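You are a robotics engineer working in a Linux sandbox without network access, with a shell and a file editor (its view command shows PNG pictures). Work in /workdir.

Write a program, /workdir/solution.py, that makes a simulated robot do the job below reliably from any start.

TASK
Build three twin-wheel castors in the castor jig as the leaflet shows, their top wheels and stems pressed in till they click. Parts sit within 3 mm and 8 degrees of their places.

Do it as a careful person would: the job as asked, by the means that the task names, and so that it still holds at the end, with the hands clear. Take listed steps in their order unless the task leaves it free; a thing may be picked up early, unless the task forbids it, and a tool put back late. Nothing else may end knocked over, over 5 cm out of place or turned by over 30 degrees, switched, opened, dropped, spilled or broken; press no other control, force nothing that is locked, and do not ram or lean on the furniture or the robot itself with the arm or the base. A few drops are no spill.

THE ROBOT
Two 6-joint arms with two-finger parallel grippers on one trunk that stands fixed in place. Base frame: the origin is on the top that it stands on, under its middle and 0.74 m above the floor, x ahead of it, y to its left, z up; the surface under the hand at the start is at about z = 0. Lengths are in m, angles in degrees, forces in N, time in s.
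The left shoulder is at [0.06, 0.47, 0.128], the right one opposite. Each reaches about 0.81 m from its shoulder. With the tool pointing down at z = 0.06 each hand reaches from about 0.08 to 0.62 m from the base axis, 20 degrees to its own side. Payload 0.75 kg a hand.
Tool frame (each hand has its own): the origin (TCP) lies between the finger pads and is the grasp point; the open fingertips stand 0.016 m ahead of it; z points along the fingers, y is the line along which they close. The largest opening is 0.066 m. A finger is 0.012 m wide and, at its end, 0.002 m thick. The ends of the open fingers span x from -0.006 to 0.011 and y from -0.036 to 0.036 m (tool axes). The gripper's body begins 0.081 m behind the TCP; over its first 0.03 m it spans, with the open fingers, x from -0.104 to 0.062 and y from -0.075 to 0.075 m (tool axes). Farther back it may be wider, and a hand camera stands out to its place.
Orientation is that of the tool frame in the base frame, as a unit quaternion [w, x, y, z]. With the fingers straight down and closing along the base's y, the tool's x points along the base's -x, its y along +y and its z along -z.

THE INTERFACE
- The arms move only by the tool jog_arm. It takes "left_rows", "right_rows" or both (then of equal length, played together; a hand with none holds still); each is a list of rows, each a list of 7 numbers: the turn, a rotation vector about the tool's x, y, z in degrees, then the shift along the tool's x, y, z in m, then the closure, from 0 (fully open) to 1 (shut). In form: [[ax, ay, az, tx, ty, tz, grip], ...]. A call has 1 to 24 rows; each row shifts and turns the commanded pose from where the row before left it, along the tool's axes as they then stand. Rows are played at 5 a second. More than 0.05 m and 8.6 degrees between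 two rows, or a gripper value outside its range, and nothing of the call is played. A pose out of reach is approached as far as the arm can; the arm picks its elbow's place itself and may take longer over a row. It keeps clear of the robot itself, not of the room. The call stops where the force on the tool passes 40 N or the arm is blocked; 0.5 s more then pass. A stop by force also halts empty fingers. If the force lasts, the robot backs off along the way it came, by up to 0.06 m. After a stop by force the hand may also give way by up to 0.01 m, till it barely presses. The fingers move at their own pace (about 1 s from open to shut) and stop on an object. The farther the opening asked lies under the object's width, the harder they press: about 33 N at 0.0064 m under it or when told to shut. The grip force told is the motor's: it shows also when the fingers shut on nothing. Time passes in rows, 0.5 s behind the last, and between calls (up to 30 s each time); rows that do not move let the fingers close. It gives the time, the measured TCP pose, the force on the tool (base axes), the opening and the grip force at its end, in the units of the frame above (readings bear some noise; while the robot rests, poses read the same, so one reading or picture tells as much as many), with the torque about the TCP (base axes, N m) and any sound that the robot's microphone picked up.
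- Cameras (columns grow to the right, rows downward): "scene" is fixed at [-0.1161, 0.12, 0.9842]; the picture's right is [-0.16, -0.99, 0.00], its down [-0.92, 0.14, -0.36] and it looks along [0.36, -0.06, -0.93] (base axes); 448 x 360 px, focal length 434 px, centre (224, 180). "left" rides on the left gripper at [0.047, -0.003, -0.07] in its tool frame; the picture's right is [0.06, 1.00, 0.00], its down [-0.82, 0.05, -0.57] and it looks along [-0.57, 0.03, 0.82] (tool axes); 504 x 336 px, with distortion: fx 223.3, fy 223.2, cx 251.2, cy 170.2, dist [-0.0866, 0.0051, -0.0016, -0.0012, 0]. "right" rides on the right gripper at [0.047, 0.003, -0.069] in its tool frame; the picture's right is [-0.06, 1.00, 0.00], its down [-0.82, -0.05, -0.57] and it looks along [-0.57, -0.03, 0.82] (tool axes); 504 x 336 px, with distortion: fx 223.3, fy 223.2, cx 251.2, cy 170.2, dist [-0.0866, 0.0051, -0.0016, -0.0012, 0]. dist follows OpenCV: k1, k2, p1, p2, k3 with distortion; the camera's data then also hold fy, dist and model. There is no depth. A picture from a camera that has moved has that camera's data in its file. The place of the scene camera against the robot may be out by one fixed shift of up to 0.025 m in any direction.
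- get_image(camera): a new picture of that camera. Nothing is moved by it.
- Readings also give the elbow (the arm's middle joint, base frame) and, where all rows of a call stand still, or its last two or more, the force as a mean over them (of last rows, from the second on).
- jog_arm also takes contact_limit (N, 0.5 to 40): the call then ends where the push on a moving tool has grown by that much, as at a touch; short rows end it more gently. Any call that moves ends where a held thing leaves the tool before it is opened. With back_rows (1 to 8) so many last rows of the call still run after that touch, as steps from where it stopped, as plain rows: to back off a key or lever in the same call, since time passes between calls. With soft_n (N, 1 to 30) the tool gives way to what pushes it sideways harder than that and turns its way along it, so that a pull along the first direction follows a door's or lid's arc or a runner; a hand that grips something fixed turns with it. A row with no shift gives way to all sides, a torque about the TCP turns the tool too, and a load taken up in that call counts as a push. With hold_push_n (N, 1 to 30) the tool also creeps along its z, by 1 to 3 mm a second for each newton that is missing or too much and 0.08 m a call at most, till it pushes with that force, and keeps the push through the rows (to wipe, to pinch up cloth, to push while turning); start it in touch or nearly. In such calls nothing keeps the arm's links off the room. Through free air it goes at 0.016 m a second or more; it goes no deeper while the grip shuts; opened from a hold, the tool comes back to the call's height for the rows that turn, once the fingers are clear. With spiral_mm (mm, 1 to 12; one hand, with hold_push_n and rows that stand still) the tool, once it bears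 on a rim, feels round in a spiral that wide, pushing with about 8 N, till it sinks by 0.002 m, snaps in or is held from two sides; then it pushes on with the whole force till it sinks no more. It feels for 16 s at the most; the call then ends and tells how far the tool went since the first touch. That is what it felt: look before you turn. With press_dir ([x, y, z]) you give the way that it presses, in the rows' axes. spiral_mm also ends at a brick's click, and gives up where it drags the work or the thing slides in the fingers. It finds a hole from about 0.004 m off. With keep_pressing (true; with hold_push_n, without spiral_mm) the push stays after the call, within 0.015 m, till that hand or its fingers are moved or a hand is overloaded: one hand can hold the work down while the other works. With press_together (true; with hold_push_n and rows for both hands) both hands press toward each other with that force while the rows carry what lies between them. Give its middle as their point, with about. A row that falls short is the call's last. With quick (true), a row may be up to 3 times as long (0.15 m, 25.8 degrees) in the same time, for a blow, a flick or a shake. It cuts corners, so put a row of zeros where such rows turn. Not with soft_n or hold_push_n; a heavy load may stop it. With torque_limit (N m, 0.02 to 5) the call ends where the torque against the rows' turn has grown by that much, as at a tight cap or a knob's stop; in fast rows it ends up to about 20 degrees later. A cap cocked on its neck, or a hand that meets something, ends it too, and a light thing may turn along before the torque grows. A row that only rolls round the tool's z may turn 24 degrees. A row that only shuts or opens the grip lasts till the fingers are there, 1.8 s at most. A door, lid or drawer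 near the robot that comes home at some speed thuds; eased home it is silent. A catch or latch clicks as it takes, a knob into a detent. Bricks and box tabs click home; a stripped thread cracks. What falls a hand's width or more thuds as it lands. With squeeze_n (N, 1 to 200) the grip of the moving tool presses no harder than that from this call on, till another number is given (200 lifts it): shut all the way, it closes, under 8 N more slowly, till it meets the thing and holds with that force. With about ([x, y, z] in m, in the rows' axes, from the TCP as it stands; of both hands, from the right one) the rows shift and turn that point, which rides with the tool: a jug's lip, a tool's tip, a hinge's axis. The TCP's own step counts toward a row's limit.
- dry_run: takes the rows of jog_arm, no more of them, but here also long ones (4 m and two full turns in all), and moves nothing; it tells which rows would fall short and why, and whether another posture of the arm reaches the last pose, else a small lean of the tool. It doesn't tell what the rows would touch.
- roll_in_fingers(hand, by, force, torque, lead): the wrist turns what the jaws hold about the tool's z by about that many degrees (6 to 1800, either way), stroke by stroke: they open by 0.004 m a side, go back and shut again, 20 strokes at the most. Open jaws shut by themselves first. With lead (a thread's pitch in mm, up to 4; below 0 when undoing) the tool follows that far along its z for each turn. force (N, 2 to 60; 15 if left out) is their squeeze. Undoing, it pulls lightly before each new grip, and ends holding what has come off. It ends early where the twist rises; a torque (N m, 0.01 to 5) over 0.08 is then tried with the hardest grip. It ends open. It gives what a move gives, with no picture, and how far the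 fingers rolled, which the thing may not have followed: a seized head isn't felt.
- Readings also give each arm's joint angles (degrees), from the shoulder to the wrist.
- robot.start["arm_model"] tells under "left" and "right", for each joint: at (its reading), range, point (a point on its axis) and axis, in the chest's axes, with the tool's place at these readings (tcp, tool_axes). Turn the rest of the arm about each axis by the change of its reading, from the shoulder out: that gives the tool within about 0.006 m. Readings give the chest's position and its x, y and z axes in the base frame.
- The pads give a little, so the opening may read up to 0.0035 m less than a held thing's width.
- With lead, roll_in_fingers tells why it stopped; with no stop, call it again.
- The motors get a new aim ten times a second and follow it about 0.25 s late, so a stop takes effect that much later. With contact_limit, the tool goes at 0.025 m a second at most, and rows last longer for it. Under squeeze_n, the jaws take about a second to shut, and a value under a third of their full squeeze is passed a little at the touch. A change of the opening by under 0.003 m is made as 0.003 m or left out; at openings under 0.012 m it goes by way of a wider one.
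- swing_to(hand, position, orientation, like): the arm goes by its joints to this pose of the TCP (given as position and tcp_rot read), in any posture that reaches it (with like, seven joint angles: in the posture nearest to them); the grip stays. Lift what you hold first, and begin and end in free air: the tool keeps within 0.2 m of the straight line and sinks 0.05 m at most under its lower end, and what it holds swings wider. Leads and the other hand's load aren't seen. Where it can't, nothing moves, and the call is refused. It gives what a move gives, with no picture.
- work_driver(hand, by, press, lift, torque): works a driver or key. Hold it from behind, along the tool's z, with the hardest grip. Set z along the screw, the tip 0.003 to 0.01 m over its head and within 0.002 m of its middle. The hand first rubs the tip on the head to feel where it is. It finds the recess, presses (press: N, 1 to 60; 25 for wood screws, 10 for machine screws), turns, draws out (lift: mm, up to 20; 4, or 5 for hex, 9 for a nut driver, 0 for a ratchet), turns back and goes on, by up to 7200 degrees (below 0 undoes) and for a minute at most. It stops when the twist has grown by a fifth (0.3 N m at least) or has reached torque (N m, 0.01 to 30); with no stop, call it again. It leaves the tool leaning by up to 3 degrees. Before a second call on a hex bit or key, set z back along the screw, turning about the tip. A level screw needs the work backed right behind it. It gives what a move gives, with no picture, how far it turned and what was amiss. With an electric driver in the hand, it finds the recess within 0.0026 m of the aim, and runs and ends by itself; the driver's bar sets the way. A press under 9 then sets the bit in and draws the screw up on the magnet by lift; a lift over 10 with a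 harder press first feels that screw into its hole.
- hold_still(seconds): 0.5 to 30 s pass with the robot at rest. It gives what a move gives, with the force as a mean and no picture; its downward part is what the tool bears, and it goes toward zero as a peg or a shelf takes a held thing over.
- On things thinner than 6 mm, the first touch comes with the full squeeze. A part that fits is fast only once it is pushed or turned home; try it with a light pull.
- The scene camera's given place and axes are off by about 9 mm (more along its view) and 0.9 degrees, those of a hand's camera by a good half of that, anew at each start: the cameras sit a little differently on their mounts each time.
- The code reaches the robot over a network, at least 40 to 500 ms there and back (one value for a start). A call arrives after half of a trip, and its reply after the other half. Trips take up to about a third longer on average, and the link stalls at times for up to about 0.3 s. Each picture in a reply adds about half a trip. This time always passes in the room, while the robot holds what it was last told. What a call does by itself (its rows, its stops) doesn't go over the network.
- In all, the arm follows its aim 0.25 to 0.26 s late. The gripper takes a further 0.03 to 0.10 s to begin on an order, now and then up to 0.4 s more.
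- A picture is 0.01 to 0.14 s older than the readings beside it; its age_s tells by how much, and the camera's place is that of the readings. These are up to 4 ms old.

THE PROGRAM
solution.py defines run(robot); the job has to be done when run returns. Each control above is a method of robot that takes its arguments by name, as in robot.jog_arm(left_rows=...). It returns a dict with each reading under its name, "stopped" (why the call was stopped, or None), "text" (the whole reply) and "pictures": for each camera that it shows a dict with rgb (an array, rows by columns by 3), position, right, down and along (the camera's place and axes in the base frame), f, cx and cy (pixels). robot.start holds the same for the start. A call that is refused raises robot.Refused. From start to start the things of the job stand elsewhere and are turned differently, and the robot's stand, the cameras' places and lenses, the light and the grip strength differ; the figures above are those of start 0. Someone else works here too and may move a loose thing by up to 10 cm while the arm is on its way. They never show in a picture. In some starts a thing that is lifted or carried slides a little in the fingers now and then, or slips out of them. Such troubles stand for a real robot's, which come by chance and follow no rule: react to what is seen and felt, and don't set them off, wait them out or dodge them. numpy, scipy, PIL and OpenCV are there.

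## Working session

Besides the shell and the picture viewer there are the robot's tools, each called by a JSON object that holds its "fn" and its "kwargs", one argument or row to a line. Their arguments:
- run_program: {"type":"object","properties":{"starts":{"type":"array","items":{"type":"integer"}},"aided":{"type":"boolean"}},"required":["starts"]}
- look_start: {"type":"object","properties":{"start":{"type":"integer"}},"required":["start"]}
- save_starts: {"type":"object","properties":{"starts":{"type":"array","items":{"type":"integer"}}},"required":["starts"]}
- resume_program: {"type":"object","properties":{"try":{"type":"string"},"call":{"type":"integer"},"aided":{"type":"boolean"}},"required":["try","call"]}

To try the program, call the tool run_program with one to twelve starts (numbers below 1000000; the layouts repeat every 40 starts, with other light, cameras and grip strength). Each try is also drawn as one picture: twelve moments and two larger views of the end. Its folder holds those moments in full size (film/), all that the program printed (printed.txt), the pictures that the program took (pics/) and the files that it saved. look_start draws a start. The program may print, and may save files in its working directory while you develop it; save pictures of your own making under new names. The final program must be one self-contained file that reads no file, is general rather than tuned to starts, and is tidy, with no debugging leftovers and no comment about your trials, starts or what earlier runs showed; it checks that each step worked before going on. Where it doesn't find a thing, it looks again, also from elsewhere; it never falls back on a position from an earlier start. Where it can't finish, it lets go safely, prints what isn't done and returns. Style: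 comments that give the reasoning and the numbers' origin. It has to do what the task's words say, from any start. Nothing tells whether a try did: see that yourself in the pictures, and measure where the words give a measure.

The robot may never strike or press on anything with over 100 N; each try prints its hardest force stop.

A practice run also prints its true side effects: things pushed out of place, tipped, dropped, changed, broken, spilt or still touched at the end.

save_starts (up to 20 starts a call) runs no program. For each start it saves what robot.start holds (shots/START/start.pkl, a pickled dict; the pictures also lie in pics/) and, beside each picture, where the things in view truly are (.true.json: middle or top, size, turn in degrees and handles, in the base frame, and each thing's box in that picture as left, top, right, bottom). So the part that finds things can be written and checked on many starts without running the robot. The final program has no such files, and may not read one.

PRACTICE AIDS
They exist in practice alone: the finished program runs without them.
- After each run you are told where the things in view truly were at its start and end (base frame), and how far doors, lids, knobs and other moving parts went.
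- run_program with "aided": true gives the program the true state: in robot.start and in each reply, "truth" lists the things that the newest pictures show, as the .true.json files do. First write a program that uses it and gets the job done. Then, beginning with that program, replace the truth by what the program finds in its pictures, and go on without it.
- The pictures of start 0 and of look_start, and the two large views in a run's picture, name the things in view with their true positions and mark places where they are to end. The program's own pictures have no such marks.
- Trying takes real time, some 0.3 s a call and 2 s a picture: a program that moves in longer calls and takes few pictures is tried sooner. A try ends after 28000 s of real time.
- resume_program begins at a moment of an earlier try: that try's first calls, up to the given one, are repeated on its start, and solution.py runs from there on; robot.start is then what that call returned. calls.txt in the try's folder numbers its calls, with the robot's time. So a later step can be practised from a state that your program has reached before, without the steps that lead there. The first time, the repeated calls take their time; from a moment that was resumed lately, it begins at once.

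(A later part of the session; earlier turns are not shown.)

```bash
cd /workdir && ls && wc -l src/*.py && cat src/a_geometry.py src/b_shapes.py src/c_parts.py
```

```text
__pycache__
_r.py
all.py
ba.pkl
ba.py
ba2.pkl
cal0.py
cam0.py
dev0.py
devtail.py
e1.py
e2.py
e3.py
e4.py
e5.py
e6.py
e7.py
e8.py
e9.py
ed.py
f1.py
grid.py
kin1.py
kin2.py
kin3.py
lay.py
lib.py
mk.sh
mont.py
o1.txt
o2.txt
pics
plot.py
poses0.pkl
pp.sh
r1.py
rs.sh
runs
shapes_dev.py
shots
sm.sh
sn.sh
solution.py
src
src_bak1
start0
t1.py
t10.py
t2.py
t3.py
t4.py
t5.py
t6.py
t7.py
t8.py
t9.py
tp.py
ts.py
tsl.py
tt.py
v
viz.py
   69 src/a_geometry.py
  106 src/b_shapes.py
  148 src/c_parts.py
  159 src/d_view.py
   75 src/e_filter.py
  100 src/f_kinematics.py
  311 src/g_world.py
  147 src/h_arm.py
  196 src/i_planner.py
  353 src/j_job.py
 1664 total
import itertools

import cv2
import numpy as np
from scipy.ndimage import gaussian_filter1d
from scipy.spatial import ConvexHull
from scipy.spatial.transform import Rotation

MM = 0.001
DEG = np.pi / 180
X, Y, Z = np.eye(3)


# ---------------------------------------------------------------------------------------------
# Poses are 4 x 4 matrices. A small change of a pose is (shift, rotation vector) in its own axes.
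# ---------------------------------------------------------------------------------------------

def turn(vector):
    return cv2.Rodrigues(np.asarray(vector, float))[0]


def turn_vector(rotation):
    return Rotation.from_matrix(rotation).as_rotvec()


def pose(position=(0, 0, 0), rotation=np.eye(3)):
    matrix = np.eye(4)
    matrix[:3, :3], matrix[:3, 3] = rotation, position
    return matrix


def inverse(frame):
    return pose(-frame[:3, 3] @ frame[:3, :3], frame[:3, :3].T)


def apply(frame, points):
    return np.asarray(points) @ frame[:3, :3].T + frame[:3, 3]


def shifted(frame, shift):
    """The pose moved along the base's axes."""
    return pose(frame[:3, 3] + shift, frame[:3, :3])


def changed(frame, change):
    return frame @ pose(change[:3], turn(change[3:]))


def change_between(first, second):
    step = inverse(first) @ second
    return np.r_[step[:3, 3], turn_vector(step[:3, :3])]


def unit(vectors):
    return vectors / (np.linalg.norm(vectors, axis=-1, keepdims=True) + 1e-12)


def heading(vector):
    return np.arctan2(vector[1], vector[0])


def wrapped(angle):
    return (angle + np.pi) % (2 * np.pi) - np.pi


def turn_onto(first, second):
    """The shortest rotation that takes one unit vector to another."""
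    axis = np.cross(first, second)
    return turn(unit(axis) * np.arctan2(np.linalg.norm(axis), first @ second))


# ---------------------------------------------------------------------------------------------
# Shapes: the edges by which a thing is measured in a picture, and the solids by which it hides.
# ---------------------------------------------------------------------------------------------

# Materials, which are also the kinds of edges. An edge may as well be merely BRIGHT inside, or EITHER brighter or darker.
BLUE, BRASS, DARK, PALE, BRIGHT, EITHER, WOOD = range(7)


class Shape:
    """Built from sizes in mm, kept in m.

    Polished steel looks like the table wherever it mirrors the table. Of a `polished` shape only
    the faces count that mirror the room above, which lies along its -x.
    """

    def __init__(self, polished=False):
        self.polished = polished
        # A row of `edges`: point, tangent, the normals of the two faces that meet there,
        # the kind as an outline, the kind as a crease (-1: not used), the length it stands for.
        self.edges = np.zeros((0, 15))
        self.tubes = []
        self.solids = []
        self.corners = []

    def _add(self, points, tangents, face_a, face_b, outline, crease, length):
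        columns = np.broadcast_arrays(points * MM, tangents, face_a, face_b, [outline, crease, length * MM])
        self.edges = np.vstack([self.edges, np.hstack(columns)])

    def line(self, start, end, face_a, face_b, count, outline=-1, crease=-1):
        start, end = np.array(start, float), np.array(end, float)
        along = (np.arange(count)[:, None] + .75) / (count + .5)
        self._add(start + along * (end - start), unit(end - start), face_a, face_b, outline, crease,
                  np.linalg.norm(end - start) / count)

    def circle(self, radius, z, slopes, outline=-1, crease=-1, centre=(0, 0)):
        """`slopes`: where the two faces look, in degrees (0 outward, 90 up, 180 inward)."""
        out = self.spokes(int(12 + 1.5 * radius))
        faces = [out * np.cos(slope * DEG) + Z * np.sin(slope * DEG) for slope in slopes]
        self._add(out * radius + [*centre, z], np.cross(Z, out), *faces, outline, crease, 2 * np.pi * radius / len(out))

    def lathe(self, profile, outline):
        """A convex body turned round the z axis; `profile` holds (radius, z) from the bottom up."""
        sides = list(zip(profile, profile[1:]))
        slopes = [-90] + [np.arctan2(low[0] - high[0], high[1] - low[1]) / DEG for low, high in sides] + [90]
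        for (radius, z), *pair in zip(profile, slopes, slopes[1:]):
            self.circle(radius, z, pair, outline)
        for (radius, bottom), (next_radius, top) in sides:
            if radius == next_radius and top - bottom > 5:  # a tube's outline depends on where it is seen from
                self.tubes.append((radius * MM, np.arange(bottom + 1.5, top - 1, 2) * MM, outline))
        self.solid(np.vstack([self.spokes(20) * radius + Z * z for radius, z in profile]))

    def solid(self, corners):
        corners = np.array(corners, float) * MM
        self.corners.append(corners)
        self.solids.append(np.unique(ConvexHull(corners).equations.round(7), axis=0))

    def prism(self, polygon, bottom, top):
        self.solid([(x, y, z) for x, y in polygon for z in (bottom, top)])

    @staticmethod
    def spokes(count):
        angles = np.arange(count) * 2 * np.pi / count
        return np.stack([np.cos(angles), np.sin(angles), 0 * angles], 1)

    def edges_seen_from(self, eye):
        """Points, tangents, outward directions, kinds (-1: not to be seen) and lengths."""
        points, tangents, face_a, face_b, rest = np.split(self.edges, 5, axis=1)
        sight = unit(eye - points)

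        def shows(face):
            facing = (sight * face).sum(1)
            return (facing > 0) & ((2 * facing * face[:, 0] < sight[:, 0]) | (not self.polished))

        sees_a, sees_b = shows(face_a), shows(face_b)
        kinds = np.where(sees_a & sees_b, rest[:, 1], np.where(sees_a | sees_b, rest[:, 0], -1))
        seen, other = np.where(sees_a[:, None], [face_a, face_b], [face_b, face_a])
        outward = other - seen * (seen * other).sum(1, keepdims=True)
        rows = [np.c_[points, tangents, outward, kinds, rest[:, 2]]]
        for radius, heights, kind in self.tubes:
            middle, half_width = heading(eye), np.arccos(min(1, radius / (np.hypot(*eye[:2]) + 1e-9)))
            if self.polished:
                middle, half_width = np.pi + wrapped(middle - np.pi) / 2, np.pi / 4
            for angle in (middle - half_width, middle + half_width):
                out = np.array([np.cos(angle), np.sin(angle), 0])
                rows.append([[*(out * radius + Z * z), *Z, *out, kind if half_width > .3 else -1, heights[1] - heights[0]]
                             for z in heights])
        rows = np.vstack(rows)
        return rows[:, :3], rows[:, 3:6], rows[:, 6:9], rows[:, 9].astype(int), rows[:, 10]

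    def hides(self, eye, points, margin):
        """Which lines of sight pass through a solid that is `margin` larger on all sides."""
        hidden = np.zeros(len(points), bool)
        for faces in self.solids:
            at_eye = faces[:, :3] @ eye + faces[:, 3] - margin
            slope = (points - eye) @ faces[:, :3].T + 1e-12
            crossing = -at_eye / slope
            enters = np.where(slope < 0, crossing, 0).max(1)
            leaves = np.where(slope > 0, crossing, 1).min(1)
            hidden |= np.maximum(enters, 0) < np.minimum(leaves, 1)
        return hidden

    def distances(self, points):
        """From each point to the nearest solid: below zero inside, and a little short off a corner."""
        return np.min([(points @ faces[:, :3].T + faces[:, 3]).max(1) for faces in self.solids], axis=0)


# ---------------------------------------------------------------------------------------------
# The things of the job. Their sizes (mm) are measured from close pictures of the parts.
# ---------------------------------------------------------------------------------------------

NESTS = np.array([85, 0, -85]) * MM  # along the jig's y, from the robot's left to its right
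PLATE_TOP = 11.8 * MM
PIN_TOP = 41.8 * MM                  # above the axle wheel's foot


def outline_of(polygon):
    """Each side of a counter-clockwise polygon as start, end and outward normal."""
    return [(a, b, unit(np.array([b[1] - a[1], a[0] - b[0], 0]))) for a, b in zip(polygon, polygon[1:] + polygon[:1])]


def rectangle(x_range, y_range):
    return [(x_range[i], y_range[j]) for i, j in ((0, 0), (1, 0), (1, 1), (0, 1))]


def wheel_shape(height, recess, pin=False):
    shape = Shape()
    shape.lathe([(23.5, 0), (24.85, 1.4), (24.85, height - .85), (24, height)], BLUE)
    shape.circle(recess, height, (90, 180), EITHER, EITHER)
    if pin:
        shape.lathe([(3.9, 13), (3.9, 40.6), (2.7, PIN_TOP / MM)], EITHER)
    return shape


def bush_shape():
    shape = Shape()
    shape.lathe([(6.85, .4), (6.85, 15), (5.5, 16.4)], BRASS)
    shape.circle(4.5, 16.4, (90, 180), EITHER, EITHER)
    return shape


def yoke_shape():
    """The origin is under the middle of the bore, and the socket looks along -x."""
    shape, top = Shape(), 15.9
    arc = [(27.8 * np.cos(angle * DEG), 27.8 * np.sin(angle * DEG)) for angle in range(180, 271, 15)]
    polygon = [(-37.7, 27.3), (-37.8, 8.8), (-26.9, 7.25), *arc, (7.1, -26.7), (12.9, -.15), (11.3, 8.1), (1.8, 27.35)]
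    sides = outline_of(polygon)
    for start, end, normal in sides:
        count = int(np.hypot(*np.subtract(end, start)) / 2.4)
        shape.line((*start, top), (*end, top), Z, normal, count, DARK)
        shape.line((*start, .5), (*end, .5), -Z, normal, count, DARK)
    for corner in (0, 1, 10, 13):
        shape.line((*polygon[corner], 0), (*polygon[corner], top), sides[corner - 1][2], sides[corner][2], 6, DARK)
    shape.circle(7.5, top, (90, 180), EITHER, EITHER)
    shape.prism(polygon[2:], 0, top)
    shape.prism(polygon[:3] + polygon[-1:], 0, top)
    return shape


def stem_shape():
    """The origin is the middle, and z points to the plain end, which goes into the socket."""
    shape = Shape(polished=True)
    shape.lathe([(3.5, -20.6), (5.25, -18.85), (5.25, .65)], PALE)
    shape.lathe([(8, .65), (8, 2.7)], EITHER)
    shape.lathe([(4.75, 2.7), (4.75, 18.85), (3, 20.6)], PALE)
    return shape


def stem_ends():
    """Between the fingers a stem mirrors them, and only its two ends can be relied on."""
    shape = Shape()
    shape.line((-4.5, -2.8, 18.85), (-4.5, 2.8, 18.85), -X, Z, 5, BRIGHT)
    shape.line((-3.2, -2.5, -21), (-3.2, 2.5, -21), unit(-X - Z), X, 5, BRIGHT)
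    return shape


def jig_shape():
    """The origin is on the table under the middle nest, and the posts stand towards -x."""
    shape, top, plate = Shape(), 11.6, rectangle((-49.8, 39.65), (-139.7, 139.7))
    for start, end, normal in outline_of(plate):
        count = int(np.hypot(*np.subtract(end, start)) / 3.5)
        shape.line((*start, top), (*end, top), Z, normal, count, PALE, PALE)
        shape.line((*start, .7), (*end, .7), -Z, normal, count // 2, EITHER)
    shape.prism(plate, 0, top)
    for y in NESTS / MM:
        shape.circle(29.9, 17.9, (90, 0), EITHER, EITHER, (0, y))
        shape.circle(27.15, 17.9, (90, 180), EITHER, EITHER, (0, y))
        shape.circle(29.9, top, (-90, 0), EITHER, -1, (0, y))
        shape.circle(25.7, top, (-90, 180), EITHER, -1, (0, y))
        for y_range in ((y + 5.8, y + 7.6), (y + 28.6, y + 32)):
            post = rectangle((-37.8, -31.5), y_range)
            sides = outline_of(post)
            for corner in range(4):
                shape.line((*post[corner], 14), (*post[corner], 31), sides[corner - 1][2], sides[corner][2], 6, EITHER)
            shape.prism(post, top, 36)
    return shape


def leaflet_shape():
    """A card that leans back on a prop. The origin is the middle of its foot, and it faces -x."""
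    shape, face = Shape(), unit(np.array([-265, 0, 135]))
    shape.line((0, -210, 0), (0, 210, 0), face, -Z, 50, PALE)
    for y in (-210, 210):
        shape.line((0, y, 0), (45, y, 88), face, unit(np.sign(y) * Y - 9 * face), 15, PALE)
    shape.solid([(x, y, z) for x, z in ((0, 0), (135, 265), (193, 0)) for y in (-210, 210)])
    return shape


def finger_shape(side):
    """A wedge in the tool's axes, as it stands when shut, with the slide that carries it."""
    shape, mirror = Shape(), np.array([1, side, 1])

    def corner(behind_tip, camera_side, outer):
        return mirror * [8.2 + .21 * behind_tip if camera_side else -1.8 - .353 * behind_tip,
                         2 + .42 * behind_tip if outer else .1 * behind_tip, 16 - behind_tip]

    shape.line(corner(0, 0, 0), corner(46, 0, 0), -side * Y, -X, 30, DARK)
    shape.line(corner(0, 1, 0), corner(0, 0, 0), -side * Y, Z, 6, DARK)
    shape.line(corner(0, 1, 1), corner(26, 1, 1), X, mirror * [0, .8, .6], 20, DARK, DARK)
    shape.solid([corner(*choice) for choice in itertools.product((0, 85), (0, 1), (0, 1))])
    shape.solid([mirror * choice for choice in itertools.product((0, 20), (14, 38), (-27, -60))])
    return shape


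def robot_furniture():
    """The camera's mast and the two arms' feet."""
    shape = Shape()
    for x, y, radius, top in [(0, 0, 55, 30), (0, 0, 28, 600)] + [(60, y, *size) for y in (-470, 470) for size in ((115, 25), (80, 200))]:
        shape.prism(Shape.spokes(12)[:, :2] * radius + [x, y], 0, top)
    return shape


class Kind:
    """`rests`: the poses in which it may be met, up to a turn about the vertical."""

    def __init__(self, name, shape, colour, rests=(), symmetric=False, when_held=None):
        self.when_held = when_held or shape
        self.name, self.shape, self.colour, self.rests, self.symmetric = name, shape, colour, rests, symmetric
        corners = np.vstack(shape.corners)
        self.corners, self.height = corners, corners[:, 2].max()
        self.middle = (corners.min(0) + corners.max(0)) / 2
        self.radius = np.linalg.norm(corners - self.middle, axis=1).max()


IN_RACK = pose(Z * 21.4 * MM, turn(Y * 90 * DEG))
AXLE_WHEEL = Kind("axle wheel", wheel_shape(14.8, 21, pin=True), BLUE, [pose()], True)
SNAP_WHEEL = Kind("top wheel", wheel_shape(14.2, 21.9), BLUE, [pose()], True)
BUSH = Kind("bush", bush_shape(), BRASS, [pose()], True)
YOKE = Kind("yoke", yoke_shape(), DARK, [pose()])
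STEM = Kind("stem", stem_shape(), PALE, [IN_RACK], True, stem_ends())
JIG = Kind("jig", jig_shape(), PALE)
LEAFLET = Kind("leaflet", leaflet_shape(), PALE)
FINGERS = {side: Kind("finger", finger_shape(side), DARK) for side in (-1, 1)}
```

```bash
cd /workdir && cat src/d_view.py src/e_filter.py src/f_kinematics.py
```

```text
# ---------------------------------------------------------------------------------------------
# Pictures
# ---------------------------------------------------------------------------------------------

def widened(mask, pixels):
    """A mask grown by so many pixels, or shrunk if they are negative."""
    disc = cv2.getStructuringElement(cv2.MORPH_ELLIPSE, (2 * abs(pixels) + 1,) * 2)
    return (cv2.dilate if pixels > 0 else cv2.erode)(mask.astype(np.uint8), disc) > 0


def centroid(mask):
    moments = cv2.moments(mask.astype(np.uint8))
    return np.array([moments["m10"], moments["m01"]]) / max(moments["m00"], 1)


class View:
    """A picture with its lens. Points are given in the camera's frame (right, down, along)."""

    def __init__(self, picture):
        self.size = np.array(picture["rgb"].shape[1::-1])
        self.focal = np.array([picture["f"], picture["fy"]])
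        self.centre = np.array([picture["cx"], picture["cy"]])
        self.distortion = np.array(picture["dist"], float)
        self.rgb = self.balanced(np.asarray(picture["rgb"], np.float32))
        red, green, blue = cv2.GaussianBlur(self.rgb, (0, 0), .6).transpose(2, 0, 1)
        self.materials = np.select([blue > 1.4 * red + 10, (blue < .38 * red) & (red > 45),
                                    (blue > .75 * red) & (green < 88), blue > .78 * red, red < 40],
                                   [BLUE, BRASS, DARK, PALE, DARK], WOOD).astype(np.uint8)

    @staticmethod
    def balanced(rgb):
        """Takes out the light's and the camera's cast by bringing the table's wood to one colour."""
        sample = rgb[::3, ::3].reshape(-1, 3)
        red, _, blue = sample.T
        wood = sample[(blue < .75 * red) & (blue > .3 * red) & (red > 60)]
        return rgb * np.float32([160, 126, 93] / np.median(wood, axis=0)) if len(wood) > 100 else rgb

    def pixels(self, points):
        k1, k2, p1, p2, k3 = self.distortion
        flat = points[..., :2] / np.maximum(points[..., 2:], 1e-4)
        x, y = flat[..., 0], flat[..., 1]
        r2 = np.minimum(x * x + y * y, 4)  # beyond the picture's corners the polynomial means nothing
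        radial = 1 + r2 * (k1 + r2 * (k2 + r2 * k3))
        skew = np.stack([2 * p1 * x * y + p2 * (r2 + 2 * x * x), p1 * (r2 + 2 * y * y) + 2 * p2 * x * y], -1)
        return (flat * radial[..., None] + skew * (r2 < 4)[..., None]) * self.focal + self.centre

    def rays(self, pixels):
        rays = np.concatenate([(pixels - self.centre) / self.focal, np.ones_like(pixels[..., :1])], -1)
        for _ in range(12):
            rays[..., :2] += (pixels - self.pixels(rays)) / self.focal
        return rays

    def contains(self, pixels, margin):
        return ((pixels > margin) & (pixels < self.size - 1 - margin)).all(-1)

    def silhouette(self, shape, placed, grow=0):
        """The pixels that a shape covers when it stands at `placed`, widened by `grow` pixels."""
        mask = np.zeros(self.materials.shape, np.uint8)
        for corners in shape.corners:
            corners = apply(placed, corners)
            corners = corners[corners[:, 2] > .003]
            if len(corners) > 2:  # straight edges bend in the picture, so each is drawn in pieces
                hull = corners[cv2.convexHull(np.float32(corners[:, :2] / corners[:, 2:]), returnPoints=False)[:, 0]]
                pieces = np.linspace(hull, np.roll(hull, -1, axis=0), 8, endpoint=False, axis=1).reshape(-1, 3)
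                cv2.fillPoly(mask, [np.int32(self.pixels(pieces).clip(-4000, 4000) * 16)], 1, shift=4)
        return widened(mask, grow)

    def colours(self, pixels):
        pixels = pixels.astype(np.float32)
        return cv2.remap(self.rgb, pixels[..., 0], pixels[..., 1], cv2.INTER_LINEAR, borderMode=cv2.BORDER_REPLICATE)

    def find_edges(self, pixels, normals, kinds, reach):
        """How far along each normal the nearest strong edge of its kind lies (px), and its strength."""
        steps = np.arange(-reach - 2.5, reach + 2.6, .5)
        across = pixels[:, None] + steps[:, None] * normals[:, None]
        along = normals[:, None, ::-1] * [1, -1]
        red, green, blue = sum(self.colours(across + side * along) for side in (-1, 0, 1)).transpose(2, 0, 1) / 3
        # For each material a mix of colours that is near zero on it, lit or shaded, and rises on all that may lie behind it.
        mixes = [red - .5 * blue, blue - .25 * red, .6 * abs(red - .9 * blue) + .4 * green, 1.5 * (red - blue), -blue, green]
        slope = gaussian_filter1d(np.choose(kinds[:, None], mixes), 1.3, axis=1, order=1) * 2
        slope[kinds == EITHER] = abs(slope[kinds == EITHER])
        before, here, after, steps = slope[:, 4:-6], slope[:, 5:-5], slope[:, 6:-4], steps[5:-5]
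        score = here * (here >= before) * (here > after) * np.exp(-.7 * (steps / reach) ** 2)
        best = np.arange(len(pixels)), score.argmax(1)
        bend = np.minimum(before[best] - 2 * here[best] + after[best], -1e-6)
        offset = steps[best[1]] + np.clip(.25 * (before[best] - after[best]) / bend, -.5, .5)
        return offset, np.where(score[best] > 0, here[best], 0)


class Fit:
    """Lays a shape's edges on those in a picture, from a guessed pose with a known covariance.

    `blockers` are (shape, pose) of what may hide it. Edges under the height `doubtful_below` count only
    against wood, for on steel they run into their own mirror image. Afterwards `support` is the share
    of the outline that has an edge under it, `length` how much outline could be seen (px), and
    `information` and `pull` are the normal equations for the change of the guess.
    """

    def __init__(self, view, shape, guess, covariance, blockers, start=None, doubtful_below=-np.inf):
        self.view, self.shape, self.blockers, self.doubtful_below = view, shape, blockers, doubtful_below
        self.placed = guess if start is None else start
        self.change = change_between(guess, self.placed)
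        self.support = self.length = self.surprise = self.detail = 0
        reach, fine_rounds = None, 0
        while fine_rounds < 3:
            pixels, normals, kinds, slopes, lengths = self.edges(fine=reach is not None and reach < 4)
            if len(pixels) < 6:
                self.support = self.length = 0
                return
            if reach is None:
                reach = np.clip(2.5 * np.sqrt(np.percentile(((slopes @ covariance) * slopes).sum(1), 90)), 2.5, 25)
            offsets, strengths = view.find_edges(pixels, normals, kinds, reach)
            sure = kinds != EITHER
            # Points nearer together than 4 px tell the same; an edge under 7 grey levels a pixel may be grain.
            weights = np.minimum(1, lengths / 4) * strengths ** 2 / (strengths ** 2 + 7 ** 2) * np.where(sure, 1, .3)
            self.weigh(slopes, offsets, weights / (1 + (offsets * 3.5 / reach) ** 2), sure)
            solved = np.linalg.solve(np.eye(6) + self.information @ covariance, self.pull)
            self.change = covariance @ solved
            self.placed, self.surprise = changed(guess, self.change), self.change @ solved
            self.length = lengths[sure].sum()
            met = abs(offsets) < 1 + .25 * MM * np.linalg.norm(slopes[:, :3], axis=1)
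            self.support = lengths[sure & met & (strengths > 3)].sum() / (self.length + 1e-9)
            self.detail = strengths[~sure & met].sum() / (np.count_nonzero(~sure) + 1)
            reach = max(2, .6 * reach)
            fine_rounds += reach == 2

    def edges(self, fine):
        """The edge points in sight: pixel, outward normal, kind, motion along the normal with the pose, length."""
        rotation = self.placed[:3, :3]
        points, tangents, outward, kinds, lengths = self.shape.edges_seen_from(inverse(self.placed)[:3, 3])
        seen = apply(self.placed, points)
        keep = np.flatnonzero((kinds >= 0) & (fine | (kinds != EITHER)) & (seen[:, 2] > .01)
                              & self.view.contains(self.view.pixels(seen), 4))
        for shape, placed, margin in [(self.shape, self.placed, -.2 * MM)] + [(*b, 1.2 * MM) for b in self.blockers]:
            back = inverse(placed)
            keep = keep[~shape.hides(back[:3, 3], apply(back, seen[keep]), margin)]
        pixels = self.view.pixels(seen[keep])
        motion = np.stack([(self.view.pixels(seen[keep] + 1e-6 * axis) - pixels) / 1e-6 for axis in rotation.T], -1)
        along, out = (np.einsum("nij,nj->ni", motion, vectors[keep]) for vectors in (tangents, outward))
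        normals = unit(along[:, ::-1] * [1, -1])
        normals *= np.sign((normals * out).sum(1))[:, None]
        slopes = np.einsum("ni,nij->nj", normals, motion)
        columns, rows = np.rint(pixels + 4 * normals).astype(int).T
        clear = (points[keep, 2] > self.doubtful_below) | (self.view.materials[rows, columns] == WOOD)
        return [column[clear] for column in (pixels, normals, kinds[keep], np.c_[slopes, np.cross(points[keep], slopes)],
                                             np.linalg.norm(along, axis=1) * lengths[keep])]

    def weigh(self, slopes, offsets, weights, sure):
        """Neighbouring points err alike, so all count as 30 at the most. Blur and an error of size move
        the whole outline in or out; that is a seventh unknown, which is eliminated here."""
        scale = np.linalg.norm(slopes[:, :3], axis=1)  # px per m
        weights = weights / (1 + weights.sum() / 30) / (.3 ** 2 + (.1 * MM * scale) ** 2)
        rows = np.c_[slopes, offsets + slopes @ self.change, sure]
        normal = rows.T @ (rows * weights[:, None])
        normal[7, 7] += 1 / (.25 ** 2 + (.08 * MM * scale.mean()) ** 2)
        normal -= np.outer(normal[7], normal[7]) / normal[7, 7]
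        self.information, self.pull = normal[:6, :6], normal[:6, 6]


# ---------------------------------------------------------------------------------------------
# One Kalman filter holds all that is unknown: the errors of both arms and the poses of the things.
# ---------------------------------------------------------------------------------------------

def spread(shift_mm, turn_degrees):
    """The six standard deviations of a pose."""
    return np.r_[np.broadcast_to(shift_mm, 3) * MM, np.broadcast_to(turn_degrees, 3) * DEG]


def covariance_of(deviations, axes=np.eye(3)):
    """The covariance of a pose whose deviations are given along other axes (the columns of `axes`)."""
    factor = np.kron(np.eye(2), axes) * deviations
    return factor @ factor.T


class Unknown:
    """A vector or a pose, with its rows in the filter's covariance."""

    def __init__(self, value, rows):
        self.value, self.rows = value, rows
        self.block = np.ix_(rows, rows)

    def moved(self, change):
        return changed(self.value, change) if self.value.ndim == 2 else self.value + change


class Filter:
    def __init__(self):
        self.unknowns = []
        self.covariance = np.zeros((0, 0))

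    def add(self, value, covariance):
        unknown = Unknown(np.array(value, float), len(self.covariance) + np.arange(len(covariance)))
        self.unknowns.append(unknown)
        self.covariance = np.pad(self.covariance, (0, len(covariance)))
        self.loosen(unknown, covariance)
        return unknown

    def loosen(self, unknown, covariance):
        self.covariance[unknown.block] += covariance

    def fade(self, unknown, kept, covariance):
        """Forgets all but a share of an unknown whose mean is zero and whose covariance is given."""
        unknown.value = unknown.value * kept
        self.covariance[unknown.rows] *= kept
        self.covariance[:, unknown.rows] *= kept
        self.loosen(unknown, covariance * (1 - kept ** 2))

    def linearised(self, function, unknowns):
        """A pose that depends on some unknowns, and its Jacobian."""
        value, jacobian = function(), np.zeros((6, len(self.covariance)))
        for unknown in unknowns:
            kept = unknown.value
            for row, step in zip(unknown.rows, np.eye(len(unknown.rows)) * 1e-6):
                unknown.value = unknown.moved(step)
                jacobian[:, row] = change_between(value, function()) / 1e-6
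                unknown.value = kept
        return value, jacobian

    def redefine(self, unknown, function, unknowns):
        unknown.value, jacobian = self.linearised(function, unknowns)
        self.covariance[unknown.rows] = jacobian @ self.covariance
        self.covariance[:, unknown.rows] = self.covariance @ jacobian.T

    def update(self, jacobian, information, pull):
        cross = self.covariance @ jacobian.T
        gain = cross @ np.linalg.inv(np.eye(6) + information @ jacobian @ cross)
        change = gain @ pull
        for unknown in self.unknowns:
            unknown.value = unknown.moved(change[unknown.rows])
        left = self.covariance - gain @ information @ cross.T
        # A twentieth of each correction stays in doubt, for what the linearisation has missed.
        self.covariance = (left + left.T) / 2 + np.diag((change / 20) ** 2)


# ---------------------------------------------------------------------------------------------
# An arm: waist, shoulder, elbow, forearm roll, wrist pitch and wrist roll, all zero when it is
# stretched along x. The sizes and ranges are those of robot.start["arm_model"].
# ---------------------------------------------------------------------------------------------

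LINKS = np.array([.3059, .3, .1997])
JOINT_RANGE = np.array([[-150, -170, 20, -70, 22, -160], [150, -13, 150, 70, 120, 160]]) * DEG  # with a margin
DOWN = np.diag([-1., 1, -1])
TIPS = np.array([3.2, 0, 16]) * MM  # midway between the fingertips, in the tool's axes
PADS = TIPS - 6 * MM * Z            # where they bear on a part
FULL_OPENING = .066


def chain(joints, links=LINKS):
    """The elbow's and the wrist's place and the tool's pose, from the shoulder."""
    upper = turn(Z * joints[0]) @ turn(Y * joints[1])
    fore = upper @ turn(Y * joints[2])
    tool = fore @ turn(X * joints[3]) @ turn(Y * (joints[4] + np.pi / 2)) @ turn(Z * joints[5])
    elbow = links[0] * upper[:, 0]
    wrist = elbow + links[1] * fore[:, 0]
    return elbow, wrist, pose(wrist + links[2] * tool[:, 2], tool)


def solve_chain(tool, links=LINKS):
    """The joints, elbow up, for a pose given from the shoulder; NaN where it is out of reach."""
    wrist = tool[:3, 3] - links[2] * tool[:3, 2]
    span = np.linalg.norm(wrist)
    bend = (span ** 2 - links[0] ** 2 - links[1] ** 2) / (2 * links[0] * links[1])
    if abs(bend) > 1:
        return np.full(6, np.nan)
    waist, elbow = heading(wrist), np.arccos(bend)
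    shoulder = -np.arcsin(wrist[2] / span) - np.arctan2(links[1] * np.sin(elbow), links[0] + links[1] * bend)
    hand = (turn(Z * waist) @ turn(Y * (shoulder + elbow))).T @ tool[:3, :3]
    return np.array([waist, shoulder, elbow, np.arctan2(hand[1, 2], -hand[2, 2]),
                     np.arccos(np.clip(hand[0, 2], -1, 1)), np.arctan2(hand[0, 1], -hand[0, 0])])


def weight_levers(joints):
    """How hard the arm's own weight turns each joint, about 1 where the limb behind it is level."""
    fore = joints[1] + joints[2]
    hand_out = np.cos(fore) * np.cos(joints[4]) - np.sin(fore) * np.cos(joints[3]) * np.sin(joints[4])
    hand_aside = np.sin(joints[3]) * np.sin(joints[4])
    return np.array([0, np.cos(joints[1]) + .5 * np.cos(fore) + .15 * hand_out, np.cos(fore) + .3 * hand_out,
                     -hand_aside * np.cos(fore), hand_out, 0])


class ArmModel:
    """Where an arm's fingers and camera truly are, given what its motors read."""

    WOBBLE = covariance_of(spread(.4, .12))  # what the errors below leave unexplained; it changes with the posture

    def __init__(self, side, belief):
        self.side, self.belief = side, belief
        self.sign = 1 if side == "left" else -1
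        self.shoulder = np.array([.06, .47 * self.sign, .128])
        self.joints, self.opening, self.finger_looks, self.calibrated = np.zeros(6), FULL_OPENING, 0, False
        self.offsets = belief.add(np.zeros(6), np.diag(np.array([1, 1, 1, 3, 3, 3]) * DEG) ** 2)
        self.sag = belief.add(np.zeros(6), np.eye(6) * (.5 * DEG) ** 2)
        self.links = belief.add(LINKS, np.eye(3) * (.7 * MM) ** 2)
        self.base = belief.add(pose(self.shoulder), covariance_of(spread(3, .2)))
        self.hand = belief.add(pose(), covariance_of(spread(.6, .4)))
        self.wobble = belief.add(np.zeros(6), self.WOBBLE)
        axes = turn(-Z * 3.44 * DEG * self.sign) @ turn(-Y * 35.1 * DEG) @ turn(Z * 90 * DEG)  # as the task gives them
        self.mount = belief.add(pose([.047, -.003 * self.sign, -.07], axes), covariance_of(spread([4, 4, 8], .7)))
        self.unknowns = [self.offsets, self.sag, self.links, self.base, self.hand, self.wobble, self.mount]

    def read(self, reply):
        w, *vector = reply[self.side + "_tcp_rot"]
        self.reading = pose(reply[self.side + "_position"], Rotation.from_quat([*vector, w]).as_matrix())
        self.opening = reply[self.side + "_grip_width"]
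        joints = solve_chain(shifted(self.reading, -self.shoulder))
        if np.isfinite(joints).all():
            self.belief.fade(self.wobble, np.exp(-np.linalg.norm(joints - self.joints)), self.WOBBLE)
            self.joints = joints

    def tool(self, joints=None):
        joints = self.joints if joints is None else joints
        true_joints = joints + self.offsets.value + self.sag.value * weight_levers(joints)
        return changed(self.base.value @ chain(true_joints, self.links.value)[2] @ self.hand.value, self.wobble.value)

    def camera(self):
        return self.tool() @ self.mount.value

    def joints_for(self, tool):
        """What the motors read when the tool truly has this pose; NaN where it is out of reach."""
        flange = inverse(self.base.value) @ tool @ inverse(changed(self.hand.value, self.wobble.value))
        joints = unbent = solve_chain(flange, self.links.value) - self.offsets.value
        for _ in range(2):
            joints = unbent - self.sag.value * weight_levers(joints)
        return joints

    def reaches(self, tool):
        joints = self.joints_for(tool)
        return bool((joints > JOINT_RANGE[0]).all() and (joints < JOINT_RANGE[1]).all())

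    def finger(self, side):
        """A finger's pose in the camera's frame."""
        return inverse(self.mount.value) @ pose(Y * side * self.opening / 2)
```

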